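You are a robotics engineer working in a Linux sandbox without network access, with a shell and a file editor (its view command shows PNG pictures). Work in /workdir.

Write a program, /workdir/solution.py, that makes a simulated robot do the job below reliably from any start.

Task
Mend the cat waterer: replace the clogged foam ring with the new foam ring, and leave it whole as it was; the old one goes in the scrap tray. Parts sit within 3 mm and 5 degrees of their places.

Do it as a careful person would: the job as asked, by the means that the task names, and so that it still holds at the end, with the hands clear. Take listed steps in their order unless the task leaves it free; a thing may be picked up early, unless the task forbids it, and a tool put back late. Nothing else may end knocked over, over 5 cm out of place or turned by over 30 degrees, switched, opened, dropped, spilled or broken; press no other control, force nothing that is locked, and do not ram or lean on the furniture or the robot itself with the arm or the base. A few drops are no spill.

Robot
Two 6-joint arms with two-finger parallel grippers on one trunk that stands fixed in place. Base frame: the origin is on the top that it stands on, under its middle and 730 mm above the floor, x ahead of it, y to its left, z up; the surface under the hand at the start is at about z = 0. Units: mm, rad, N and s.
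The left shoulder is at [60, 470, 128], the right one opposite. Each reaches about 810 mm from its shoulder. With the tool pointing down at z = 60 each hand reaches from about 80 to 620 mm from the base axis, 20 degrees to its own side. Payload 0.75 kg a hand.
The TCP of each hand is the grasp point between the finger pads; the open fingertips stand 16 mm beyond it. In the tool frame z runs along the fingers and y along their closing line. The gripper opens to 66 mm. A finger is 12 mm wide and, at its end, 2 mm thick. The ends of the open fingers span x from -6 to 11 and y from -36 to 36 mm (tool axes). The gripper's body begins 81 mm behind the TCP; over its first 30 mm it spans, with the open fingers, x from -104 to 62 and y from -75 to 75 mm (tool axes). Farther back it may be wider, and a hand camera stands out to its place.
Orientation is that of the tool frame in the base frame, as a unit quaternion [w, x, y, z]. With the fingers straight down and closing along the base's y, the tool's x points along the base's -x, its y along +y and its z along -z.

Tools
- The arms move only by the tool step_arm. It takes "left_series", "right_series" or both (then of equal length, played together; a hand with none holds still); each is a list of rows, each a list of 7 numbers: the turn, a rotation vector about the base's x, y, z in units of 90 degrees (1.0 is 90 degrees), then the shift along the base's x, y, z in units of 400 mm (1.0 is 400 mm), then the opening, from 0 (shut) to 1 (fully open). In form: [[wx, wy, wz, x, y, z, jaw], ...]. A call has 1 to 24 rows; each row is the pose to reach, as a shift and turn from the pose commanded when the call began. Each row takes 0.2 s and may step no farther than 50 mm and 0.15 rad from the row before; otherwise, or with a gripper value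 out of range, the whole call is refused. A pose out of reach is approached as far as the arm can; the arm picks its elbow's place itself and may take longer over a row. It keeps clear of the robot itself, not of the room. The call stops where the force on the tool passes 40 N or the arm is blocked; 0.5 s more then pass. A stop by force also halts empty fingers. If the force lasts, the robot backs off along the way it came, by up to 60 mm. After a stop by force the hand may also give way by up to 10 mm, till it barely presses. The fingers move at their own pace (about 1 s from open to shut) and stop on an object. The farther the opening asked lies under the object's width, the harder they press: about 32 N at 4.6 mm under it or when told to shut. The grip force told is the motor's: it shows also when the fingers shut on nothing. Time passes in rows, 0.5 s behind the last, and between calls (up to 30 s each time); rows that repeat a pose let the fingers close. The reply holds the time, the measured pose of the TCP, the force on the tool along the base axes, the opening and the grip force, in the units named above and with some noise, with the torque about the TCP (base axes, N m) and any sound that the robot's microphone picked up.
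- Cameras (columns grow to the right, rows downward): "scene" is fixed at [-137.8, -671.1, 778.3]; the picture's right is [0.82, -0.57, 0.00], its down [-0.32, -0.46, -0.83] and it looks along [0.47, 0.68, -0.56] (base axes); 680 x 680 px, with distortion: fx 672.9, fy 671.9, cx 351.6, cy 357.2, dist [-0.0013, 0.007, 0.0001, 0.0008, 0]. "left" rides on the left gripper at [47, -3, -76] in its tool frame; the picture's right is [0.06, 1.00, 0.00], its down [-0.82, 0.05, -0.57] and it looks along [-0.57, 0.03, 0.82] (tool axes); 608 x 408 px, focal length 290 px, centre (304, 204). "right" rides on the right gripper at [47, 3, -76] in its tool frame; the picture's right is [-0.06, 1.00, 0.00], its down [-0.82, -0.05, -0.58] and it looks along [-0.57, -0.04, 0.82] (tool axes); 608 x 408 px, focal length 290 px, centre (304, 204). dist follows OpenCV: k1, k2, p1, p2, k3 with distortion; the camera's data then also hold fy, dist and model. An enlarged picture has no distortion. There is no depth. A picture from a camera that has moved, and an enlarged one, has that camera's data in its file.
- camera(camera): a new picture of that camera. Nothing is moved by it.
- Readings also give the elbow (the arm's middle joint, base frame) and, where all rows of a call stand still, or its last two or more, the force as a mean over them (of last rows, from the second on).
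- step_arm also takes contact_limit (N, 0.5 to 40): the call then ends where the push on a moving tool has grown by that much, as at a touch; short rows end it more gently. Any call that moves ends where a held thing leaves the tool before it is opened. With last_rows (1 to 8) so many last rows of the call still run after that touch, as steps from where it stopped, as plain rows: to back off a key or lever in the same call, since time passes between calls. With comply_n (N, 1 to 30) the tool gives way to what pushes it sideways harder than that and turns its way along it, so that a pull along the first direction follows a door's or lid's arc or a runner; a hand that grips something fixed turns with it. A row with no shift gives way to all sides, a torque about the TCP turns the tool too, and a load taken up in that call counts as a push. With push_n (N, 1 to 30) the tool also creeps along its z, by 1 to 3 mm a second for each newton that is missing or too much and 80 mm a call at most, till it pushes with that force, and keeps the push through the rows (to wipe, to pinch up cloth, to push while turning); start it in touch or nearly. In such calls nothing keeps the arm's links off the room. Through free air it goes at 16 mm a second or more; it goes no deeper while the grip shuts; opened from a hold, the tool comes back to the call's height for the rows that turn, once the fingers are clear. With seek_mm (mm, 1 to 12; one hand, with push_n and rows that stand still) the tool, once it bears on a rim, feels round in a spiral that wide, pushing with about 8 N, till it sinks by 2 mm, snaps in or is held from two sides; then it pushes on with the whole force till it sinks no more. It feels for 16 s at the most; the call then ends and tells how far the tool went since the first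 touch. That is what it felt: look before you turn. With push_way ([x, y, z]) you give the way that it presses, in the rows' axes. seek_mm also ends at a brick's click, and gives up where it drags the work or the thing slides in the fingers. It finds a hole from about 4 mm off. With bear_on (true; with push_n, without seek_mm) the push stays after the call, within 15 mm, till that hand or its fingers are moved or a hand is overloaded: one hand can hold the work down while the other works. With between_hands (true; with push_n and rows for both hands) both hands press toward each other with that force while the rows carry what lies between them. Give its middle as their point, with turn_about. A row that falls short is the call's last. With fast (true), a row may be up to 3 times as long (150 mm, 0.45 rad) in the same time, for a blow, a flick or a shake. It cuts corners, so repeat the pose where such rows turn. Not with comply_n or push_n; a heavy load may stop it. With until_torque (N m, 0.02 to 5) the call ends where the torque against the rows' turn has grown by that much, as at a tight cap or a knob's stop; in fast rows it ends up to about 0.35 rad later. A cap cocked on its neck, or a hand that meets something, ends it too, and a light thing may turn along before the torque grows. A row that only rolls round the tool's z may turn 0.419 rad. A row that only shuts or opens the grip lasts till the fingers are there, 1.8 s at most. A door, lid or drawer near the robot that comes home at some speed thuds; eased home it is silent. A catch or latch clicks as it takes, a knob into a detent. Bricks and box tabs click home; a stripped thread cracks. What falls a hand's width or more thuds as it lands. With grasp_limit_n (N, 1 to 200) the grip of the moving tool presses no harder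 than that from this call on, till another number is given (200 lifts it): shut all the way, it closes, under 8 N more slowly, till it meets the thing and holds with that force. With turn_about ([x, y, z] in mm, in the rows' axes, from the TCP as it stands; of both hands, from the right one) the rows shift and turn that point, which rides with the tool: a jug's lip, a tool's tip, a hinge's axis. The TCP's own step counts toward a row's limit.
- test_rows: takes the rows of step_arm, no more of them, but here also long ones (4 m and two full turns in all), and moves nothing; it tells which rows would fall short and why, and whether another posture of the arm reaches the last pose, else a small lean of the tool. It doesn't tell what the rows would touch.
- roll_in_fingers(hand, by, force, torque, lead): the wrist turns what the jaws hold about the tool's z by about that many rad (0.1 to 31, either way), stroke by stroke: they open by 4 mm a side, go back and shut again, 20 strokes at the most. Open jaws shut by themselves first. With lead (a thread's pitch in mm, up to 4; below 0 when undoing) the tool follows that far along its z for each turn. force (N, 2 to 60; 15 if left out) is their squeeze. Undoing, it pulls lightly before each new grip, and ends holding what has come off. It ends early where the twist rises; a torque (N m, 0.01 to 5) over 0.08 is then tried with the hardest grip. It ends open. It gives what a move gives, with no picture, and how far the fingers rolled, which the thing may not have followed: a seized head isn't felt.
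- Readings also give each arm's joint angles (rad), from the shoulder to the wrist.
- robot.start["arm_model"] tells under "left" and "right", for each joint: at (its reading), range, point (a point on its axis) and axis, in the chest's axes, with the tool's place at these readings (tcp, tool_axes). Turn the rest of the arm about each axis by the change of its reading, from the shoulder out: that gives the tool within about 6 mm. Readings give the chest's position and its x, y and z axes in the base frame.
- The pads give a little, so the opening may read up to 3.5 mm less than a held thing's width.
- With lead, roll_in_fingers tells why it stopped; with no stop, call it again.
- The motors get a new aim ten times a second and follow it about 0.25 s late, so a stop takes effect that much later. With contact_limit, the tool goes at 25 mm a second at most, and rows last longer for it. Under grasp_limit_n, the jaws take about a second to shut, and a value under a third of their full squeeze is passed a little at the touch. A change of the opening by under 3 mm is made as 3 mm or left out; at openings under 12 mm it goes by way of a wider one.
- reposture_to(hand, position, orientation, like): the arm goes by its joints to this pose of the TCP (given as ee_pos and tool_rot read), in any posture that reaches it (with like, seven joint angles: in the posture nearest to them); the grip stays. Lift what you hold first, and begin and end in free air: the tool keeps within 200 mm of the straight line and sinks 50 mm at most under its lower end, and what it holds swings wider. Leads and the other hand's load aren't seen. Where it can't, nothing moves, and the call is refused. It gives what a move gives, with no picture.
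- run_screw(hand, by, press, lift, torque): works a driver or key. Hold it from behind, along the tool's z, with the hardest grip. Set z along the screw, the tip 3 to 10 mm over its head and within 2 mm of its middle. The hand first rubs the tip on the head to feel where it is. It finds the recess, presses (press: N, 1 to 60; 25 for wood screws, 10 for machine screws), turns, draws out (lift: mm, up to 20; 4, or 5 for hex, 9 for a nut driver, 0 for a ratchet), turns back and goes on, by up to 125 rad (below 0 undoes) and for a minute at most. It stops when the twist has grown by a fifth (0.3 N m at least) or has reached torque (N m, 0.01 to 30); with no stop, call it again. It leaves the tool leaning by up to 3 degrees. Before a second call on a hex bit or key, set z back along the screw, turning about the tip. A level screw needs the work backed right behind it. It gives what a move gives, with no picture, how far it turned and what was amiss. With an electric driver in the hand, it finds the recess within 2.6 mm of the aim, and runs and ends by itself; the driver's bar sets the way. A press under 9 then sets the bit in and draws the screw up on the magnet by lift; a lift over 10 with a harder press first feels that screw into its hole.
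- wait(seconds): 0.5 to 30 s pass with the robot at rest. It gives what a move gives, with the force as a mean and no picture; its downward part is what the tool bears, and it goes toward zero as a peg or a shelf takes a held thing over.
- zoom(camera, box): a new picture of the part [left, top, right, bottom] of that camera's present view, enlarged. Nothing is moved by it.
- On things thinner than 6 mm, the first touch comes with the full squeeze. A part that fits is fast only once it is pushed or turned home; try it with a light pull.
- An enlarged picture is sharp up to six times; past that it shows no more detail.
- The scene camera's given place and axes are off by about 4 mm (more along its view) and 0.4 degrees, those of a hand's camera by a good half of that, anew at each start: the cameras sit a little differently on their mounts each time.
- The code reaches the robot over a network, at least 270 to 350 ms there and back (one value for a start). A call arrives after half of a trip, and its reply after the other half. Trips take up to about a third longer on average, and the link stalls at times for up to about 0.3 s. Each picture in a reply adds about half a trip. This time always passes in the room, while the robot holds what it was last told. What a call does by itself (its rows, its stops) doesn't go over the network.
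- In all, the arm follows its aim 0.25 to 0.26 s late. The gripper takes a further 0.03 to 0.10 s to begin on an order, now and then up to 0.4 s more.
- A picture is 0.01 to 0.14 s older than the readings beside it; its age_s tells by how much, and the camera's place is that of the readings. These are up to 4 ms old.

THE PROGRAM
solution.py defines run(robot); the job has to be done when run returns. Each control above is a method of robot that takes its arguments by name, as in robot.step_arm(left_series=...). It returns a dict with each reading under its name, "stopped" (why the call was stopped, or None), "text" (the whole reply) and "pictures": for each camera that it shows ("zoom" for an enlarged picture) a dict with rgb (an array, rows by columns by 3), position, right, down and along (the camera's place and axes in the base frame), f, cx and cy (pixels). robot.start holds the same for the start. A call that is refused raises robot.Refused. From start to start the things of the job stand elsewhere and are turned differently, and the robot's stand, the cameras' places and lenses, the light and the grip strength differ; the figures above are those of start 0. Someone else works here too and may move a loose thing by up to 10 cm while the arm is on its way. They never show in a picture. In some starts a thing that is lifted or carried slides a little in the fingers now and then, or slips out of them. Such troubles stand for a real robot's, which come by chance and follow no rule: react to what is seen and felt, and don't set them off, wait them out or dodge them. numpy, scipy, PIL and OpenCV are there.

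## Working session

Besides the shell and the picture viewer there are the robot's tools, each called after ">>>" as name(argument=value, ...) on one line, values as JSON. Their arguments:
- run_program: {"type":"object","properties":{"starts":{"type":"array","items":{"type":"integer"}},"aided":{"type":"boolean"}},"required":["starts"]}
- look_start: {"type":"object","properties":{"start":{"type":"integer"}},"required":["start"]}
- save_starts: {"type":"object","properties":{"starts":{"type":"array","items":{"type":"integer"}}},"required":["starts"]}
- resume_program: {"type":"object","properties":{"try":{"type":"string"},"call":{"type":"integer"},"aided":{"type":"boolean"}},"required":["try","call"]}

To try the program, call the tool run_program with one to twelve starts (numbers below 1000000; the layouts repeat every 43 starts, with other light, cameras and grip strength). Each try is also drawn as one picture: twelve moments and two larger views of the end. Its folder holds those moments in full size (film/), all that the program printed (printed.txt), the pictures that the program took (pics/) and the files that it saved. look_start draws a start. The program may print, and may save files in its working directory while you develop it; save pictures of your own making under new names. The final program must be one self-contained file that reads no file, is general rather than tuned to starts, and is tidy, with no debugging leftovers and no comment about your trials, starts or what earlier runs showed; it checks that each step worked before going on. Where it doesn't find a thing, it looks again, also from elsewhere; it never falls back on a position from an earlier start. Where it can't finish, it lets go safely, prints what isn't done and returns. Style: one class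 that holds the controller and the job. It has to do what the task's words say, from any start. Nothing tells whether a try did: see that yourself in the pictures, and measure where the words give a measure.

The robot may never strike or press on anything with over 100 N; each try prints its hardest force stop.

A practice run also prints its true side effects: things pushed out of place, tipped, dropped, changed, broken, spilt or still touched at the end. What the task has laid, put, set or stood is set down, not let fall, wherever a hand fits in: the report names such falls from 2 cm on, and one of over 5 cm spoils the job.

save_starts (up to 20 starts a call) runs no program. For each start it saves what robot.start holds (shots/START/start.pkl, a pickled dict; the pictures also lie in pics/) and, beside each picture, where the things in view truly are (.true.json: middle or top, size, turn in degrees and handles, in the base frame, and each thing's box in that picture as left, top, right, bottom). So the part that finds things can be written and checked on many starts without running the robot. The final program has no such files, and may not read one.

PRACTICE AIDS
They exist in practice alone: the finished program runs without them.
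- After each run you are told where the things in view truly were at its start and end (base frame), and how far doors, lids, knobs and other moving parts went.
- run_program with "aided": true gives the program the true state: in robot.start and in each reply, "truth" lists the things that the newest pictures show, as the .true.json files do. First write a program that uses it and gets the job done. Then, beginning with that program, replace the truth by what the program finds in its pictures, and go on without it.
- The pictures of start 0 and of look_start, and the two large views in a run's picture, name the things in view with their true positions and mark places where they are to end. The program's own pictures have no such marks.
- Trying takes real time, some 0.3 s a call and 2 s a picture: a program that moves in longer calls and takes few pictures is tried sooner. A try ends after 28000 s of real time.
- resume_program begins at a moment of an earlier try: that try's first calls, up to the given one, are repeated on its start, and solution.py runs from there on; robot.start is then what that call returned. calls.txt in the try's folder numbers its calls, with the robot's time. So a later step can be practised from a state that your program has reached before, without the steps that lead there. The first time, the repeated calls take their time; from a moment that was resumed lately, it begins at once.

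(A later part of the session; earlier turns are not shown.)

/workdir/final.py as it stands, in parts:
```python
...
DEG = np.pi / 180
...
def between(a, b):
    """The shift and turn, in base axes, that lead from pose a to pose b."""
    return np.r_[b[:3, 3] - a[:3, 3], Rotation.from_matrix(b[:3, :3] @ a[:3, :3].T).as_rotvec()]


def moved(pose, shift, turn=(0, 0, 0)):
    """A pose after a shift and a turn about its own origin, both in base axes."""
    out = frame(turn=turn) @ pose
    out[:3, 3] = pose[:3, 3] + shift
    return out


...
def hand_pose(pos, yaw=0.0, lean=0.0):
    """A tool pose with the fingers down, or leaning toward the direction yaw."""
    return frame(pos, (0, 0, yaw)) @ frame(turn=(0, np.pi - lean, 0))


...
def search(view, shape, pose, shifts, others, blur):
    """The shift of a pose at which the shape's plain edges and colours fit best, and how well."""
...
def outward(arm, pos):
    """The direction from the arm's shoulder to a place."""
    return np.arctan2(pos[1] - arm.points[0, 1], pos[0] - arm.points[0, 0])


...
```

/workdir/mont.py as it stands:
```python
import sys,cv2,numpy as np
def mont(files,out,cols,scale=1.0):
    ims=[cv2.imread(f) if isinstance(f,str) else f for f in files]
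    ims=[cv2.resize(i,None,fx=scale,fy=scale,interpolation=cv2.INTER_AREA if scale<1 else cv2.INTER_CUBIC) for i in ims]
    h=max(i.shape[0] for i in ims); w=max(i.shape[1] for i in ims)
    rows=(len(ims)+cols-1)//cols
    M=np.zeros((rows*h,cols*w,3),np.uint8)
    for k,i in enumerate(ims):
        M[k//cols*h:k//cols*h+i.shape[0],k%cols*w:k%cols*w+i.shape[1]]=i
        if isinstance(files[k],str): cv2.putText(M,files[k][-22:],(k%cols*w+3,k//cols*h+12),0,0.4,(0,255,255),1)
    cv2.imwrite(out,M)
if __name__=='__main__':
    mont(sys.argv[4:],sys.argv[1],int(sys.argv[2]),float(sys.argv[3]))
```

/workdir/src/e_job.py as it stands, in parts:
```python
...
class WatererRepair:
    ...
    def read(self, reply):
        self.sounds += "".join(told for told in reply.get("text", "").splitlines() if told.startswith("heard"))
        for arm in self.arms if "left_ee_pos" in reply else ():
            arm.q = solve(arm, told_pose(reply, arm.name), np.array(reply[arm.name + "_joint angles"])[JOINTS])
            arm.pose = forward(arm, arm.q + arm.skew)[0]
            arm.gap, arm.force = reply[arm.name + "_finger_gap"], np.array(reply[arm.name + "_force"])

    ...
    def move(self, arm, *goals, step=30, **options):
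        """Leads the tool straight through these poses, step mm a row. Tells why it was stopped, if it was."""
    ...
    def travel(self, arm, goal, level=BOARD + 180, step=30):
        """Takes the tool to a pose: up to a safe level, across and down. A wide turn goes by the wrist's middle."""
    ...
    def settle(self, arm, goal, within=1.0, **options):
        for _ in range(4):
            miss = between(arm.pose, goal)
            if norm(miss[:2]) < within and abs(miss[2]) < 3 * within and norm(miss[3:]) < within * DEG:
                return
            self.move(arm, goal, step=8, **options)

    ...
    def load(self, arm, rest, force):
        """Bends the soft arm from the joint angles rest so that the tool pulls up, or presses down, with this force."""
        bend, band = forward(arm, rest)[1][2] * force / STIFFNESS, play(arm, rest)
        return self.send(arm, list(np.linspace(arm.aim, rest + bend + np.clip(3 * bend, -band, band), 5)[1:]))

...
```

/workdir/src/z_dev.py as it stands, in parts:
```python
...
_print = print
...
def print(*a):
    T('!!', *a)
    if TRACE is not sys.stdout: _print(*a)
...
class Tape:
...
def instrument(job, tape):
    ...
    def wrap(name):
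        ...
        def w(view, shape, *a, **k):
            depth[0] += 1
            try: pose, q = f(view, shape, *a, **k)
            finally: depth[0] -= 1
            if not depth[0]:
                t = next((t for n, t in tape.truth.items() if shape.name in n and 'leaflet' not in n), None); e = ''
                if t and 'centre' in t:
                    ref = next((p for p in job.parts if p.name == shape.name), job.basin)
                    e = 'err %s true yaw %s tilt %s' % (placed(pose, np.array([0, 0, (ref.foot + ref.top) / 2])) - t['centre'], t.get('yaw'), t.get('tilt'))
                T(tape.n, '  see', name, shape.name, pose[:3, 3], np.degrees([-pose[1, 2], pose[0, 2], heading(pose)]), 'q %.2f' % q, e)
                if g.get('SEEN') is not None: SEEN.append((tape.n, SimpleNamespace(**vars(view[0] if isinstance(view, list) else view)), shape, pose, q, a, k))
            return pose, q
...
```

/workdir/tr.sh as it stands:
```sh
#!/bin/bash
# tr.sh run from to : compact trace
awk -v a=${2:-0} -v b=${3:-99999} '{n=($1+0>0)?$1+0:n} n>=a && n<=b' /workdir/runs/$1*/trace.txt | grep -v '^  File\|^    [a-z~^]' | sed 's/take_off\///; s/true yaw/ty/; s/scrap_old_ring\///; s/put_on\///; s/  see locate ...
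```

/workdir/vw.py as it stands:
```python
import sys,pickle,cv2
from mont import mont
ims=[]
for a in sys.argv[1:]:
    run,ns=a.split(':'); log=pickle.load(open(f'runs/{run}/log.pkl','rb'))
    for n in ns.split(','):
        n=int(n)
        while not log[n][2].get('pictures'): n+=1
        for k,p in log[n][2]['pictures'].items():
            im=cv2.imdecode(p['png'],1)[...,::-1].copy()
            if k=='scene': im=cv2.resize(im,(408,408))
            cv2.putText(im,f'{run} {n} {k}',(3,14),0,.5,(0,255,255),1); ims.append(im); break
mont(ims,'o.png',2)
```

```bash
cd /workdir && grep -n '!!' runs/078_start3/trace.txt | tail -9; n=$(grep -n "new foam ring is no longer" runs/078_start3/trace.txt | head -1 | cut -d: -f1); sed -n "$((n-14)),$((n+62))p" runs/078_start3/trace.txt | grep -v "settle\|withdraw" | sed 's/take_off\///; s/true yaw/ty/; s/put_on\///; s/  see locate/ see/; s/\/move / /; s/  */ /g' | cut -c1-130
```

```text
421:!! The clogged foam ring has fallen over.
474:!! The new foam ring is no longer where it was.
566:!! The new foam ring is not in its place.
590:!! The new foam ring is no longer where it was.
643:!! The new foam ring has fallen over.
754:!! The new foam ring is not in its place.
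761:!! The new foam ring has fallen over.
944:!! The waterer is mended.
947:!! calls 728 time 1871.2
375 see refine waterer [375.2 160.8 8.1] [ 0. -0. 0.1] q 0.57 err [-1.9 7.8 -0.9] ty -90.0 tilt 0
375 see pump [375.5 160.7 7.6] [-0. 0. 0.] q 0.59 err [-1.5 7.7 -2.9] ty -90.0 tilt 0
375 see pump [375.5 160.6 7.4] [-0.3 0.2 0. ] q 0.59 err [-1.4 7.8 -3.1] ty -90.0 tilt 0
376 L find/travel [334.6 160.6 131.1] F [2.05, -2.64, -0.18] gap 65.9 0.0 
377 see waterer [375.1 160.6 8.3] [ 0. -0. 0.] q 0.58 err [-1.9 7.6 -0.7] ty -90.0 tilt 0
377 see refine waterer [375.1 160.6 8.3] [ 0.1 -0.1 0.1] q 0.57 err [-1.9 7.6 -0.7] ty -90.0 tilt 0
377 see pump [375.2 160.6 8. ] [ 0.1 0.1 -0. ] q 0.59 err [-1.7 7.6 -2.5] ty -90.0 tilt 0
377 see pump [375.3 161. 7.7] [0.9 0.2 0. ] q 0.59 err [-1.6 7.6 -2.8] ty -90.0 tilt 0
378 L take/make_way_for/travel [295.2 310.5 313.4] F [0.49, 0.0, -1.75] gap 65.9 0.1 
379 R take/find/travel [195.3 -91. 130.8] F [0.42, 0.81, 1.47] gap 65.9 0.1 
380 see new foam ring [228.5 -82.3 2.6] [ 0. 0.2 -0.1] q 0.82 err [-1.5 9.7 -0.4] ty 138.0 tilt 0
381 R take/grasp/close_on/travel [230.9 -83.5 79.7] F [0.21, 1.3, 1.45] gap 65.9 0.1 
382 see new foam ring [232.4 -95.3 2.2] [-0. 0.2 -0.1] q 0.07 err [-23.5 49.7 -0.8] ty 143.0 tilt 0
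382 see new foam ring [233.4 -98.9 8.5] [-1. 0.3 -0.1] q 0.08 err [-22.5 46.5 5.5] ty 143.0 tilt 0
!! The new foam ring is no longer where it was.
387 R make_way_for/travel [ 326.2 -167. 236.8] F [-2.29, -1.61, -1.77] gap 65.9 0.0 
388 L find/travel [337. 161.9 127.5] F [0.0, 0.03, 1.0] gap 65.9 0.0 
389 see waterer [375.1 160.8 8.3] [ 0.1 -0.1 0.1] q 0.60 err [-1.9 7.8 -0.7] ty -90.0 tilt 0
389 see refine waterer [375.2 160.8 8.3] [ 0.1 -0.1 0.1] q 0.58 err [-1.9 7.8 -0.7] ty -90.0 tilt 0
389 see pump [375.4 160.9 7.7] [0.1 0.1 0. ] q 0.60 err [-1.6 7.8 -2.8] ty -90.0 tilt 0
390 L take/make_way_for/travel [297.1 307.6 313.3] F [0.4, -0.43, -1.34] gap 65.9 0.1 
391 R take/find/travel [186.8 -80.3 129. ] F [-0.14, 0.89, 1.37] gap 65.9 0.1 
392 see new foam ring [241.8 -98.9 2.8] [-0. 0.2 -0.1] q 0.04 err [-14.1 46.1 -0.2] ty 143.0 tilt 0
392 see new foam ring [216.8 -99.8 9.3] [-0.7 0.6 -0.1] q 0.10 err [-39. 45.4 6.3] ty 143.0 tilt 0
392 see new foam ring [ 253.3 -134.5 2.8] [ 0.1 0.3 -0.3] q 0.85 err [-2.6 10.5 -0.2] ty 143.0 tilt 0
393 R take/grasp/close_on/travel [ 255.7 -137.7 84.8] F [0.19, 0.76, 1.39] gap 65.9 0.1 
394 see new foam ring [ 256.3 -135.6 2.2] [ 0.1 0. -0.4] q 0.80 err [ 0.3 9.3 -0.8] ty 143.0 tilt 0
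396 R take/grasp/close_on/lower [ 258. -138. 37.2] F [0.02, 0.66, 1.39] gap 65.9 0.1 
400 R take/grasp/close_on/set_jaw [ 258.7 -136. 36.6] F [1.37, 2.02, -0.1] gap 52.3 0.1 
401 R take/grasp/rise [ 260.5 -134.1 137.2] F [-0.52, -0.17, -2.17] gap 49.1 2.0 
402 R take/put_aside/stand_at/set_down/travel [135.7 38.5 61.3] F [0.55, 1.19, 1.16] gap 49.1 1.6 
403 see new foam ring [133.1 38.1 24.3] [-0.4 -0.6 -2.1] q 0.78 err [-4.1 8.3 -3.7] ty 142.0 tilt 1
404 R take/put_aside/stand_at/set_down [138.9 39.9 48.5] F [0.19, 1.45, 1.34] gap 49.1 1.8 
405 R take/put_aside/stand_at/set_down/lower [139.5 40.5 33.1] F [0.52, 1.29, 1.17] gap 49.1 2.3 
406 R take/put_aside/stand_at/set_down/release/set_jaw [139.4 40.2 31.3] F [0.61, 1.7, 1.17] gap 65.9 0.1 
407 R take/put_aside/stand_at/set_down/release/rise [139.2 40.3 83.7] F [0.12, -1.36, -1.93] gap 65.9 0.0 
408 see new foam ring [136.7 40.4 -8.6] [ 0.2 0. -0.4] q 0.82 err [-3.3 8.3 -2.6] ty 143.0 tilt 0
409 R take/make_way_for/travel [ 328. -165.9 248.1] F [0.31, 0.88, -1.37] gap 65.9 0.0 
410 L take/find/travel [ 93.3 44.7 109.3] F [0.45, -0.17, 1.13] gap 65.9 0.2 
411 see new foam ring [142.7 36.1 -7.6] [ 0.1 0.3 -0.3] q 0.82 err [ 2.8 4. -1.6] ty 143.0 tilt 0
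412 L take/grasp/close_on/travel [146.8 35.4 72. ] F [-0.07, -0.51, 1.24] gap 65.9 0.2 
413 see new foam ring [142.8 35.5 -7.2] [ 0.1 0.2 -0.4] q 0.79 err [ 2.9 3.4 -1.2] ty 143.0 tilt 0
415 L take/grasp/close_on/lower [145.5 37.7 27.9] F [0.16, -0.81, 1.27] gap 65.9 0.1 
417 L take/grasp/close_on/set_jaw [145.5 35.1 25. ] F [-0.37, 2.69, 0.43] gap 48.8 10.9 
418 L take/grasp/rise [146.5 30.5 136.5] F [0.12, -0.47, -1.9] gap 47.6 2.9 
419 L put_in/insert/travel [375.6 162.1 98.9] F [0.33, -0.51, 0.98] gap 47.6 3.0 
420 see new foam ring [373.6 162.3 65.9] [-0.2 0.6 -0.7] q 0.74 err [-1.2 7.4 -1.1] ty 144.0 tilt 1
424 L put_in/insert/lower [373.8 164.9 69.5] F [-1.6, 1.1, -0.9] gap 48.4 2.4 row 10 (left hand): touch; the commanded pose now li
425 L put_in/insert/lower [372.7 165.9 66.5] F [-1.0, 0.8, 0.6] gap 48.8 2.3 row 3 (left hand): touch; the commanded pose now lies
426 L put_in/insert/lower [371.1 167. 64. ] F [1.2, -0.7, -0.2] gap 49.1 2.2 row 3 (left hand): touch; the commanded pose now lies
427 L put_in/insert/lower [370.3 166. 58.2] F [0.3, -0.7, 0.0] gap 49.1 2.0 row 4 (left hand): touch; the commanded pose now lies 
428 L put_in/insert/travel [378.6 161.6 101.2] F [0.21, -0.29, -1.59] gap 49.1 1.6 
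429 see new foam ring [367.9 164.9 74. ] [-0.1 0.5 5.4] q 0.27 err [ -4.9 8.9 -10. ] ty 131.0 tilt 19
429 see new foam ring [380.7 162. 78.1] [-3.3 -6.2 10.4] q 0.30 err [ 5.3 7.2 -6.1] ty 131.0 tilt 19
433 L put_in/insert/lower [375.7 160.9 49.3] F [-0.7, -0.5, -1.2] gap 52.6 5.5 row 15 (left hand): touch; the commanded pose now l
434 L put_in/insert/lower [374.3 160.5 35.8] F [0.6, -1.85, 2.28] gap 51.5 12.4 row 7 (left hand): touch; the commanded pose now l
435 L put_in/leave_in/release/set_jaw [374.4 160.4 35.8] F [0.88, -1.15, 0.6] gap 65.5 0.1 
436 L put_in/leave_in/release/rise [374. 160.1 89.3] F [0.28, -0.05, -1.82] gap 65.5 0.1 
437 L put_in/leave_in/find/travel [333.7 160.1 130.2] F [0.23, 0.12, 1.19] gap 65.5 0.1 
438 see waterer [374.9 161.2 8.1] [-0. -0.1 0. ] q 0.45 err [-2.1 8.2 -0.9] ty -90.0 tilt 0
438 see refine waterer [374.9 161.2 8.1] [-0.1 -0. 0. ] q 0.55 err [-2.1 8.2 -0.9] ty -90.0 tilt 0
```

```bash
cd /workdir && ./tr.sh 078_start3 419 428 | cut -c1-130; ./tr.sh 078_start3 438 700 | grep -v "settle\|withdraw\|find/travel\|waterer\|make_way\|q 0\.[0-3]" | cut -c1-135 | head -95; python3 vw.py 078_start3:420,429,438 >/dev/null
```

```text
419 L put_in/insert/travel [375.6 162.1 98.9] F [0.33, -0.51, 0.98] gap 47.6 3.0 
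420 see new foam ring [373.6 162.3 65.9] [-0.2 0.6 -0.7] q 0.74 err [-1.2 7.4 -1.1] ty 144.0 tilt 1
421 L put_in/insert/settle [376.7 159.9 93.5] F [0.53, -0.01, 1.23] gap 47.6 2.7 
422 L put_in/insert/settle [377.4 159.8 91.8] F [2.79, -3.37, -0.26] gap 47.6 2.4 
423 L put_in/insert/settle [376.4 161.1 93.8] F [-0.36, 0.49, -2.02] gap 47.6 2.6 
424 L put_in/insert/lower [373.8 164.9 69.5] F [-1.6, 1.1, -0.9] gap 48.4 2.4 row 10: touch
425 L put_in/insert/lower [372.7 165.9 66.5] F [-1.0, 0.8, 0.6] gap 48.8 2.3 row 3: touch
426 L put_in/insert/lower [371.1 167. 64. ] F [1.2, -0.7, -0.2] gap 49.1 2.2 row 3: touch
427 L put_in/insert/lower [370.3 166. 58.2] F [0.3, -0.7, 0.0] gap 49.1 2.0 row 4: touch
428 L put_in/insert/travel [378.6 161.6 101.2] F [0.21, -0.29, -1.59] gap 49.1 1.6 
440 see new foam ring [375.2 164.3 3.5] [5.2 -5.1 0.8] q 0.43 err [8.2 10.3 -27.6] ty 121.0 tilt 37
441 L put_in/press/travel [374.3 159.4 98.9] F [0.22, -0.34, 1.63] gap 41.7 0.0 
443 L put_in/press/lower [373.7 160. 89.7] F [-1.0, 0.0, 1.2] gap 41.7 0.7 row 2: touch
444 L put_in/press [376.9 162.9 100.4] F [-0.15, -0.03, -2.34] gap 41.7 0.2 
446 see new foam ring [368.6 166.8 2.2] [4.5 1. -0.1] q 0.41 err [3.9 13.1 -28.9] ty 120.0 tilt 37
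446 see new foam ring [368.6 166.9 2.2] [4.5 1. -0.1] q 0.41 err [3.9 13.1 -28.9] ty 120.0 tilt 37
448 see new foam ring [375.3 164.4 3.7] [5.3 -5.3 0.4] q 0.44 err [8.3 10.3 -27.5] ty 120.0 tilt 37
!! The new foam ring is not in its place.
456 see new foam ring [375.4 165.2 3.6] [6.8 -5.3 1. ] q 0.42 err [8.4 10.6 -27.7] ty 120.0 tilt 37
457 L take/grasp/close_on/travel [372.5 161.8 81.7] F [0.18, -0.37, 1.42] gap 65.5 0.1 
!! The new foam ring is no longer where it was.
464 see new foam ring [368.2 166. 2.6] [3.8 1.1 -0.4] q 0.40 err [3.6 12.5 -28.5] ty 120.0 tilt 37
464 see new foam ring [367.7 165.8 2.6] [3.5 2.3 -0.4] q 0.40 err [3.6 12.5 -28.5] ty 120.0 tilt 37
466 see new foam ring [374.6 165.2 0.8] [4.9 -3.7 0.4] q 0.41 err [8.2 11.3 -30.3] ty 120.0 tilt 37
466 see new foam ring [374.5 165.2 0.8] [4.9 -3.6 0.4] q 0.41 err [8.1 11.3 -30.4] ty 120.0 tilt 37
472 locate_fallen new foam ring [(array([363.4, 159.5, 51. ]), 38)] ([365.0, 152.0, 53.0], 37)
473 L take/find/sight_fallen/travel [334.4 160.9 128.5] F [0.41, -0.32, 1.55] gap 65.5 0.0 
474 see new foam ring [376.6 161.2 33.6] [4. -34.4 -3.8] q 0.77 err [-1.6 7.7 -1.9] ty 120.0 tilt 37
!! The new foam ring has fallen over.
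476 L take/stand_up/grasp/close_on/travel [358.6 159.1 106. ] F [0.3, -0.34, 1.4] gap 65.5 0.0 
477 see new foam ring [377.3 159.9 35. ] [3.9 -34.5 -4. ] q 0.64 err [-0.9 6.4 -0.5] ty 120.0 tilt 37
479 L take/stand_up/grasp/close_on/lower [359.9 158.1 52.7] F [0.12, -0.51, 1.55] gap 65.5 0.1 
480 L take/stand_up/grasp/close_on/set_jaw [359.7 158.9 52.1] F [0.45, 0.15, 1.42] gap 55.8 0.8 
481 L take/stand_up/grasp/rise [360.2 156.8 137.4] F [0.12, -0.27, -1.52] gap 55.8 1.0 
484 L take/stand_up/set_down/travel [431.2 470. 61.4] F [0.12, 0.26, 1.4] gap 55.8 0.4 
485 see new foam ring [426. 467.2 36.6] [0.2 3. -160. ] q 0.54 err [-12.9 6.1 -1.5] ty -30.0 tilt 3
485 see new foam ring [426. 467.7 36.7] [0.7 2.8 -159.7] q 0.54 err [-12.9 6.4 -1.3] ty -30.0 tilt 3
486 L take/stand_up/set_down [432.8 470.9 36.5] F [0.25, -0.75, 1.32] gap 55.8 0.6 
487 L take/stand_up/set_down/lower [434.8 472.4 25.9] F [1.9, 0.5, 4.7] gap 54.2 0.0 row 6: touch
488 L take/stand_up/set_down/release/set_jaw [433.7 474.2 26. ] F [-3.55, 1.83, 5.3] gap 65.1 0.1 
489 L take/stand_up/set_down/release/rise [433. 473.7 87.5] F [0.08, 0.32, -2.25] gap 65.5 0.1 
490 see new foam ring [432.7 469.8 2.2] [-0.3 -0.2 -160.7] q 0.70 err [-11.3 5.9 -0.8] ty -30.0 tilt 0
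492 see new foam ring [434.1 470.4 3.2] [-0.3 0. -160.8] q 0.80 err [-9.9 6.5 0.2] ty -30.0 tilt 0
493 L take/grasp/close_on/travel [439.9 467. 83.3] F [0.22, 0.04, 1.14] gap 65.5 0.0 
494 see new foam ring [435.1 470.2 4. ] [-0.1 -0.1 -160.7] q 0.80 err [-9. 6.3 1. ] ty -30.0 tilt 0
497 L take/grasp/close_on/lower [436.2 467.3 36.6] F [0.54, 0.17, 1.5] gap 65.5 0.0 
498 L take/grasp/close_on/set_jaw [436.1 467.3 35.2] F [-0.68, 0.17, 1.34] gap 48.0 2.4 
499 L take/grasp/rise [437.1 467.7 134.3] F [0.69, 0.14, -1.89] gap 48.0 2.7 
500 L put_aside/stand_at/set_down/travel [429.8 467. 63.8] F [0.56, 0.11, 1.5] gap 48.0 1.6 
501 see new foam ring [428.5 471.1 32.7] [-0.1 0.2 -162.3] q 0.73 err [-10.5 7.1 0.7] ty -29.0 tilt 0
502 L put_aside/stand_at/set_down [432. 465.1 43.9] F [0.15, 0.14, 1.55] gap 48.0 2.5 
503 L put_aside/stand_at/set_down/lower [431.4 466.5 28. ] F [0.3, -0.06, 4.35] gap 48.0 2.3 
504 L put_aside/stand_at/set_down/release/set_jaw [431.4 466. 26.5] F [0.39, 0.18, 1.91] gap 65.9 0.0 
505 L put_aside/stand_at/set_down/release/rise [431.4 466.2 84.2] F [0.31, 0.04, -2.13] gap 65.9 0.1 
506 see new foam ring [431.1 469.8 4. ] [-0. -0.2 -160.9] q 0.83 err [-9. 6.8 1. ] ty -26.0 tilt 0
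508 see pump [375.1 160.7 7.9] [-0. 0. 0.] q 0.60 err [-1.9 7.7 -2.6] ty -90.0 tilt 0
510 see new foam ring [430.2 469.7 2.9] [-0.1 0.1 -161. ] q 0.80 err [-9.7 6.8 -0.1] ty -26.0 tilt 0
511 L take/grasp/close_on/travel [429.9 466.7 80. ] F [0.64, 0.15, 1.45] gap 65.9 0.0 
512 see new foam ring [431.2 469.7 3.8] [-0.1 -0. -160.9] q 0.84 err [-8.8 6.7 0.8] ty -26.0 tilt 0
514 L take/grasp/close_on/lower [433.3 465.7 37.9] F [0.38, 0.44, 1.65] gap 65.9 0.1 
516 L take/grasp/close_on/set_jaw [432.1 467.4 37.7] F [2.63, -0.22, -0.49] gap 47.6 6.9 
517 L take/grasp/rise [433.1 467.3 136. ] F [0.35, -0.01, -2.16] gap 45.2 3.7 
519 L put_in/insert/travel [376. 164. 98.1] F [0.47, -0.47, 1.41] gap 45.2 3.4 
520 see new foam ring [374.7 160.1 64.6] [1.4 1.7 2.1] q 0.62 err [-1.6 6.6 -0.4] ty 134.0 tilt 3
524 L put_in/insert/lower [372.3 168.8 75.2] F [-3.0, 2.6, -0.6] gap 46.0 3.0 row 8: touch
525 L put_in/insert/lower [372.2 168.8 70.5] F [1.9, -0.5, 1.3] gap 46.4 2.5 row 3: touch
526 L put_in/insert/lower [374.7 165. 37.2] F [2.39, -1.27, 4.29] gap 51.9 0.3 
527 L put_in/leave_in/release/set_jaw [373.7 165.2 33.2] F [0.11, 0.84, 1.04] gap 65.5 0.0 
528 L put_in/leave_in/release/rise [374.8 164.4 89.6] F [-0.06, -0.34, -1.68] gap 65.5 0.1 
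539 locate_fallen new foam ring [(array([375. , 176.9, 50.2]), 46)] ([377.0, 169.0, 51.0], 46)
540 L put_in/leave_in/find/sight_fallen/travel [355.4 190.7 126.4] F [0.04, -0.6, 1.2] gap 65.5 0.2 
541 see new foam ring [374.1 160.9 35.4] [-41.5 2.9 -2. ] q 0.66 err [-1.8 7.8 -0.5] ty 141.0 tilt 46
542 L put_in/press/travel [376.9 184.3 96.5] F [0.29, -0.57, 1.15] gap 40.6 0.1 
547 L put_in/press/lower [377.8 184.3 90.4] F [-0.1, -0.8, 0.1] gap 41.3 0.6 row 4: touch
548 L put_in/press [378. 189.5 99.1] F [0.06, -0.25, -1.99] gap 41.3 0.0 
550 see new foam ring [374.2 161.6 35.6] [-41.6 2.3 -1.6] q 0.69 err [-2.9 7.6 -1.3] ty 142.0 tilt 47
!! The new foam ring is not in its place.
556 see new foam ring [374.4 162. 35.7] [-41.5 2.4 -1.6] q 0.71 err [-2.7 7.9 -1.2] ty 142.0 tilt 47
!! The new foam ring has fallen over.
557 L take/stand_up/grasp/close_on/travel [373.2 183.9 101.6] F [-0.01, -0.27, 1.31] gap 65.5 0.2 
558 see new foam ring [374.3 161.2 35.4] [-41.4 2.5 -1.6] q 0.61 err [-2.8 7. -1.4] ty 142.0 tilt 47
561 L take/stand_up/grasp/close_on/lower [375.6 182.2 52.5] F [0.24, -0.27, 1.22] gap 65.5 0.3 
562 L take/stand_up/grasp/close_on/set_jaw [375.8 182.5 51.1] F [-0.17, -0.66, 1.23] gap 53.8 4.3 
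563 L take/stand_up/grasp/rise [376.8 179.5 140.4] F [0.33, -0.67, -2.02] gap 53.8 3.2 
565 L take/stand_up/set_down/travel [426.8 465.3 62.9] F [0.41, 0.42, 1.06] gap 53.8 3.3 
566 see new foam ring [426.5 471.9 37.6] [-0.3 1.5 -178. ] q 0.54 err [-7.9 9. 1.6] ty -46.0 tilt 3
566 see new foam ring [426.5 471.9 37.6] [-0.3 1.5 -178.8] q 0.53 err [-7.9 9. 1.6] ty -46.0 tilt 3
567 L take/stand_up/set_down [429.6 463.4 37.3] F [0.56, 0.54, 1.43] gap 53.8 3.2 
568 L take/stand_up/set_down/lower [429.9 462.6 27.3] F [-0.1, -0.7, 2.0] gap 53.8 2.6 row 6: touch
569 L take/stand_up/set_down/release/set_jaw [429.5 462.6 27.4] F [-0.33, -0.17, 2.06] gap 65.9 0.1 
570 L take/stand_up/set_down/release/rise [430. 463.9 89.8] F [0.08, -0.13, -2.19] gap 65.9 0.1 
571 see new foam ring [430. 465.7 4.5] [-0.6 -0. -179.3] q 0.70 err [-9. 6.9 1.5] ty -46.0 tilt 0
574 see new foam ring [428.4 465.9 3.4] [-0.3 0.1 -179.7] q 0.79 err [-10.5 7. 0.4] ty -46.0 tilt 0
575 L take/grasp/close_on/travel [429.7 463.4 82. ] F [0.08, 0.0, 1.33] gap 65.9 0.1 
576 see new foam ring [428.9 466.3 3.8] [-0.1 -0.1 -179.5] q 0.83 err [-10.1 7.4 0.8] ty -46.0 tilt 0
578 L take/grasp/close_on/lower [428.9 463.9 38.7] F [0.54, 0.2, 1.23] gap 65.9 0.0 
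579 L take/grasp/close_on/set_jaw [428.3 463.1 36.2] F [0.11, 0.32, 1.13] gap 47.6 1.8 
580 L take/grasp/rise [429.9 463.4 133.3] F [0.26, -0.05, -1.99] gap 48.0 1.9 
581 L put_aside/stand_at/set_down/travel [428.8 466.3 67.9] F [0.41, 0.13, 1.5] gap 48.0 2.7 
582 see new foam ring [429.4 469.4 35.8] [-0. -0.5 178.7] q 0.73 err [-9.8 7.4 0.8] ty -47.0 tilt 0
583 L put_aside/stand_at/set_down [430. 467.2 45.3] F [0.56, -0.02, 1.6] gap 48.0 2.5 
584 L put_aside/stand_at/set_down/lower [430.4 465.7 29.1] F [-0.34, 0.95, 4.2] gap 48.0 1.9 
585 L put_aside/stand_at/set_down/release/set_jaw [429.5 464.9 27.6] F [0.39, 0.18, 1.98] gap 65.9 0.0 
586 L put_aside/stand_at/set_down/release/rise [430.3 464.1 83.1] F [0.14, -0.04, -2.12] gap 65.9 0.1 
587 see new foam ring [430.9 468.8 3.8] [-0.1 -0.1 -179.5] q 0.79 err [-9.1 6.8 0.8] ty -45.0 tilt 0
```

View /workdir/o.png

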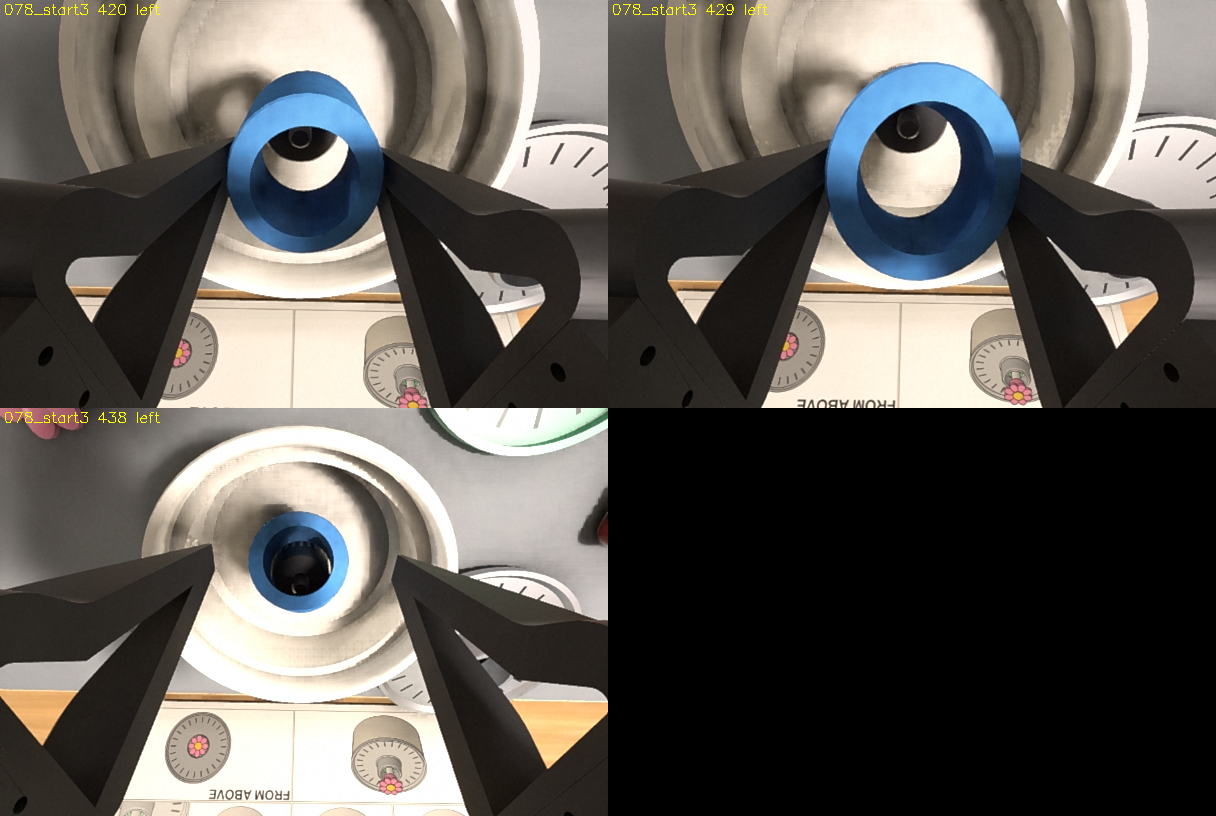

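```bash
cd /workdir && ./tr.sh 078_start3 519 527 | cut -c1-130; python3 - <<'E'
import glob,re,numpy as np
out=[]
for f in sorted(glob.glob('runs/0[5-7]*/trace.txt')):
    L=open(f).read().split('\n'); part=None; prev=None
    for i,l in enumerate(L):
        m=re.search(r'see locate ([a-z ]+) \[',l)
        if m: part=m.group(1)
        m=re.search(r'L \S*insert/(\w+)\S* \[([^\]]*)\]',l)
        if m:
            p=np.array(m.group(2).split(),float)
            if m.group(1)=='lower' and prev and prev[0]=='settle' and part=='new foam ring':
                u=p[:2]-[60,470]; u/=np.linalg.norm(u)
                out.append((f.split('/')[1],int(l.split()[0]),round((p-prev[1])[:2]@u,1),round(p[2]),'T' if 'touch' in l else ''))
            prev=(m.group(1),p)
print(len(out)); print([o for o in out if o[3]>48]); print(np.percentile([o[2] for o in out if o[3]<=48],[0,5,25,50,75,95,100]))
E
```

```text
519 L put_in/insert/travel [376. 164. 98.1] F [0.47, -0.47, 1.41] gap 45.2 3.4 
520 see new foam ring [374.7 160.1 64.6] [1.4 1.7 2.1] q 0.62 err [-1.6 6.6 -0.4] ty 134.0 tilt 3
521 L put_in/insert/settle [375.7 163.5 94.3] F [3.13, -2.89, -0.11] gap 45.2 3.7 
522 L put_in/insert/settle [375.5 163.9 94. ] F [2.75, -2.56, -0.77] gap 45.2 4.5 
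523 L put_in/insert/settle [375.5 164.5 93.7] F [3.01, -3.0, -0.62] gap 45.2 3.7 
524 L put_in/insert/lower [372.3 168.8 75.2] F [-3.0, 2.6, -0.6] gap 46.0 3.0 row 8: touch
525 L put_in/insert/lower [372.2 168.8 70.5] F [1.9, -0.5, 1.3] gap 46.4 2.5 row 3: touch
526 L put_in/insert/lower [374.7 165. 37.2] F [2.39, -1.27, 4.29] gap 51.9 0.3 
527 L put_in/leave_in/release/set_jaw [373.7 165.2 33.2] F [0.11, 0.84, 1.04] gap 65.5 0.0 
90
[('051_start65', 160, np.float64(-2.9), 71, 'T'), ('051_start66', 195, np.float64(-2.1), 69, 'T'), ('051_start67', 174, np.float64(-2.0), 63, 'T'), ('051_start68', 219, np.float64(-2.6), 65, 'T'), ('051_start69', 177, np.float64(-1.3), 69, 'T'), ('051_start70', 211, np.float64(-1.9), 70, 'T'), ('051_start71', 167, np.float64(-1.4), 70, 'T'), ('051_start72', 187, np.float64(-0.8), 66, 'T'), ('051_start73', 162, np.float64(-1.1), 66, 'T'), ('051_start76', 197, np.float64(-1.7), 71, 'T'), ('052_start75', 187, np.float64(-1.7), 75, 'T'), ('053_start77', 174, np.float64(-0.6), 65, 'T'), ('053_start78', 183, np.float64(-2.0), 68, 'T'), ('053_start79', 205, np.float64(-0.4), 60, 'T'), ('053_start80', 174, np.float64(-0.9), 70, 'T'), ('053_start81', 187, np.float64(-2.4), 69, 'T'), ('053_start84', 179, np.float64(0.3), 68, 'T'), ('053_start86', 171, np.float64(-1.2), 69, 'T'), ('053_start88', 204, np.float64(-0.4), 68, 'T'), ('055_start91', 178, np.float64(1.4), 73, 'T'), ('055_start92', 176, np.float64(-1.4), 66, 'T'), ('055_start93', 187, np.float64(-2.3), 68, 'T'), ('055_start94', 178, np.float64(-1.5), 68, 'T'), ('055_start95', 181, np.float64(-1.1), 49, 'T'), ('055_start96', 227, np.float64(0.8), 70, 'T'), ('055_start97', 178, np.float64(-2.3), 67, 'T'), ('055_start98', 174, np.float64(-0.6), 69, 'T'), ('055_start99', 177, np.float64(-1.1), 67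, 'T'), ('056_start77', 234, np.float64(-1.4), 74, 'T'), ('056_start80', 236, np.float64(-1.2), 69, 'T'), ('056_start82', 201, np.float64(-1.8), 67, 'T'), ('056_start85', 240, np.float64(-0.2), 70, 'T'), ('056_start88', 317, np.float64(-2.0), 71, 'T'), ('056_start90', 179, np.float64(-1.7), 70, 'T'), ('056_start93', 190, np.float64(-2.1), 71, 'T'), ('065_start101', 185, np.float64(-2.7), 59, 'T'), ('065_start102', 216, np.float64(-0.1), 59, 'T'), ('065_start103', 202, np.float64(-1.6), 67, 'T'), ('065_start106', 154, np.float64(-1.1), 69, 'T'), ('065_start107', 175, np.float64(-1.3), 71, 'T'), ('065_start108', 160, np.float64(-2.5), 68, 'T'), ('065_start109', 194, np.float64(-2.5), 66, 'T'), ('065_start110', 186, np.float64(-2.3), 69, 'T'), ('065_start111', 172, np.float64(-1.6), 64, 'T'), ('065_start112', 175, np.float64(0.6), 70, 'T'), ('069_start114', 182, np.float64(-0.1), 58, 'T'), ('069_start115', 159, np.float64(-2.0), 56, 'T'), ('069_start116', 168, np.float64(-2.0), 68, 'T'), ('069_start117', 173, np.float64(-1.6), 71, 'T'), ('069_start118', 170, np.float64(-1.1), 71, 'T'), ('069_start119', 183, np.float64(-2.3), 65, 'T'), ('069_start121', 197, np.float64(0.9), 70, 'T'), ('069_start123', 193, np.float64(-1.0), 72, 'T'), ('069_start124', 167, np.float64(0.7), 77, 'T'), ('070_start122', 204, np.float64(-0.8), 54, 'T'), ('073_start128', 185, np.float64(-0.6), 70, 'T'), ('073_start135', 202, np.float64(-1.5), 65, 'T'), ('074_start107', 172, np.float64(-1.1), 68, 'T'), ('074_start126', 205, np.float64(-1.2), 54, 'T'), ('074_start128', 187, np.float64(-1.3), 70, 'T'), ('074_start130', 161, np.float64(0.6), 56, 'T'), ('074_start133', 158, np.float64(-1.2), 68, 'T'), ('075_start137', 176, np.float64(-2.7), 67, 'T'), ('075_start138', 185, np.float64(-1.4), 65, 'T'), ('075_start139',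 160, np.float64(-0.9), 68, 'T'), ('075_start140', 179, np.float64(-1.1), 72, 'T'), ('075_start141', 177, np.float64(-2.1), 51, 'T'), ('075_start142', 182, np.float64(-1.3), 49, 'T'), ('075_start145', 184, np.float64(-1.5), 60, 'T'), ('075_start146', 178, np.float64(-2.3), 68, 'T'), ('075_start148', 175, np.float64(-2.0), 70, 'T'), ('078_start3', 424, np.float64(-4.5), 70, 'T'), ('078_start3', 433, np.float64(-1.1), 49, 'T'), ('078_start3', 524, np.float64(-5.3), 75, 'T'), ('078_start3', 603, np.float64(-1.4), 69, 'T')]
[-2.1  -1.89 -1.35 -0.8  -0.5   0.11  0.6 ]
```

```bash
cd /workdir && cat rp.py | head -30; python3 - <<'E'
import pickle,numpy as np
np.set_printoptions(precision=1,suppress=True,linewidth=200)
log=pickle.load(open('runs/078_start3/log.pkl','rb'))
for k in list(range(419,426))+list(range(519,526)):
    if log[k][0]=='camera': continue
    r=np.array(log[k][1]['left_series']); s=np.r_[[90]*3,[400]*3,1]
    print(k,log[k][2].get('left_joint angles'),log[k][2]['left_ee_pos'],len(r),(r[0]*s)[:6],(r[-1]*s)[:6])
E
tail -4 runs/078_start3/trace.txt
```

```text
"""offline replay: from rp import *; replay('014_start17'); then pictures by show(n)"""
import sys,io,os,contextlib
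os.system('cd /workdir; cat src/a_base.py src/b_parts.py src/c_vision.py src/d_arm.py src/e_job.py src/z_dev.py > /tmp/rp_src.py')
from mont import mont
import numpy as np,cv2
def replay(run,upto=10**6,quiet=True,body=None):
    g={'OFFLINE':True,'SEEN':[]}; buf=io.StringIO()
    with contextlib.redirect_stdout(buf if quiet else sys.stdout):
        exec(compile(open('/tmp/rp_src.py').read(),'/tmp/rp_src.py','exec'),g)
        try: g['dev'](None,run,upto,body)
        except SystemExit: pass
    g['OUT']=buf.getvalue(); return g
def overlay(g,n,k=1,crop=None,which=None):
    im=None; L=[e for e in g['SEEN'] if e[0]==n and e[2].name!='fingertips']
    for i,(m,v,sh,T,q,a,kw) in enumerate(L if which is None else [L[w] for w in which]):
        if im is None: im=cv2.resize((v.rgb[...,::-1]*(0.7+0.3*v.free[...,None])+60*(1-v.free[...,None])*np.array([1,0,0])).clip(0,255).astype(np.uint8),None,fx=k,fy=k,interpolation=cv2.INTER_CUBIC)
        oth=next((x for x in a if isinstance(x,list) and x and isinstance(x[0],tuple) and isinstance(x[0][0],list)),())
        for p in g['project'](v,g['placed'](T,g['outline'](v,sh,T,np.vstack([sh.edges,sh.pattern]),oth)[0])):
            if abs(p).max()<3000: cv2.circle(im,tuple(int(x) for x in ((p+.5)*k-.5)*16),13,[(0,0,255),(0,200,0),(255,0,255),(0,200,255)][i%4],-1,cv2.LINE_AA,4)
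    if crop: im=im[int(crop[1]*k):int(crop[3]*k),int(crop[0]*k):int(crop[2]*k)].copy()
    cv2.putText(im,str(n),(3,14),0,.5,(0,255,255),1); return im
419 [0.806, 0.358, 0.0, 1.515, -0.033, 1.253, 0.831] [376.8, 149.4, 99.5] 15 [ 0.4 -0.  -0.1 22.1 12.7 -3.3] [  4.3   0.9   0.3 238.  130.2 -56.7]
421 [0.815, 0.37, 0.0, 1.515, -0.049, 1.239, 0.853] [377.8, 147.0, 94.2] 3 [ 0.2 -0.8  0.8 -0.1 -2.8 -5.6] [ 0.2 -0.8  0.8 -0.1 -2.8 -5.6]
422 [0.812, 0.367, 0.0, 1.525, -0.045, 1.222, 0.857] [378.5, 146.8, 92.5] 3 [-2.  -1.4  0.4  1.9  0.5 17.2] [-2.  -1.4  0.4  1.9  0.5 17.2]
423 [0.812, 0.367, 0.0, 1.518, -0.047, 1.241, 0.85] [377.6, 148.2, 94.5] 3 [ 0.9  0.3 -0.5  0.7  0.3  0.3] [ 0.9  0.3 -0.5  0.7  0.3  0.3]
424 [0.81, 0.384, 0.0, 1.578, -0.049, 1.168, 0.85] [375.0, 151.8, 70.0] 19 [  1.3   1.3   0.   -2.3   1.4 -19.7] [  0.8   1.5  -0.1  -3.1   1.3 -75.2]
425 [0.81, 0.391, 0.0, 1.576, -0.047, 1.175, 0.845] [374.0, 152.9, 66.9] 12 [  0.8   0.8  -0.   -1.2   1.2 -13.4] [  0.2   0.7  -0.1   0.7  -2.7 -44.5]
519 [0.806, 0.38, 0.0, 1.484, -0.045, 1.299, 2.405] [377.3, 151.4, 98.5] 14 [-0.2 -0.2  5.  -1.5 -6.7 -0.1] [ -2.3  -1.6  49.5 -17.  -66.1 -39.4]
521 [0.808, 0.358, 0.0, 1.531, -0.044, 1.234, 2.367] [376.9, 150.7, 95.0] 3 [-3.2 -3.  -2.6  0.5  0.5 12.9] [-3.2 -3.  -2.6  0.5  0.5 12.9]
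522 [0.808, 0.358, 0.0, 1.532, -0.045, 1.232, 2.372] [376.8, 151.1, 94.7] 3 [ 0.3  0.1  0.7 -0.1  2.6 -0.9] [ 0.3  0.1  0.7 -0.1  2.6 -0.9]
523 [0.806, 0.358, 0.0, 1.534, -0.045, 1.232, 2.363] [376.8, 151.7, 94.4] 3 [ 0.2 -0.1 -0.7 -0.6  0.8 -0.6] [ 0.2 -0.1 -0.7 -0.6  0.8 -0.6]
524 [0.806, 0.372, 0.0, 1.578, -0.047, 1.189, 2.363] [373.7, 155.9, 75.7] 19 [  1.5   1.6   0.1  -1.2   0.9 -20.7] [  1.4   1.7   0.2  -2.8   1.7 -75.8]
525 [0.806, 0.38, 0.0, 1.58, -0.047, 1.185, 2.363] [373.6, 155.9, 71.0] 14 [  0.8   0.8  -0.   -1.2   1.2 -13.2] [  0.2   0.4   0.   -0.1  -2.8 -49.8]
!! The waterer is mended.
left skew [-40.2 -11.6  19.8  51.4  21.6 -70.3] mount [ 2.1  1.3 -3.9]
right skew [ -5.2  20.6 -18.8  40.7  -6.9 -47.4] mount [-1.   3.3 -0.1]
!! calls 728 time 1871.2
```

```bash
cd /workdir && cat >> src/z_dev.py <<'E'
def drift(job):
    arm, rng, res = job.left, np.random.default_rng(1), {}
    job.travel(arm, hand_pose((430, 330, 250)))
    for i in range(10):
        base = hand_pose((470, 340, rng.choice([95, 150]))); goal = moved(base, np.r_[rng.normal(0, 1.2, 2), 0], rng.normal(0, 0.8 * DEG, 3))
        for mode in 'ABC':
            job.move(arm, moved(base, (-60, 30, 70))); job.move(arm, moved(base, (0, 0, 70)), moved(base, (0, 0, 8 if mode == 'A' else 24)), step=25)
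            if mode == 'A': job.settle(arm, goal, 0.7)
            if mode == 'B':
                job.settle(arm, moved(goal, (0, 0, 14)), 0.7)
                for h in 7, 0: job.move(arm, moved(goal, (0, 0, h)), step=3.5)
            if mode == 'C':
                for h in 18, 12, 6, 0: job.move(arm, moved(goal, (0, 0, h)), step=3.5)
            job.move(arm, (lambda w: moved(arm.pose, w[:3] / 5, w[3:] / 5))(between(arm.pose, moved(goal, (0, 0, -50)))), step=3.5)
            e = between(goal, arm.pose); a = outward(arm, goal[:3, 3])
            res.setdefault(mode, []).append([e[0] * np.cos(a) + e[1] * np.sin(a), -e[0] * np.sin(a) + e[1] * np.cos(a), norm(e[3:5]) / DEG])
    for m, v in res.items(): _print(m, 'mean', np.mean(v, 0).round(2).tolist(), 'rms', np.sqrt(np.mean(np.square(v), 0)).round(2).tolist(), 'max', np.abs(v).max(0))
E
./build.sh "def run(robot): dev(robot, body=drift)"
```

```text
(no output)
```

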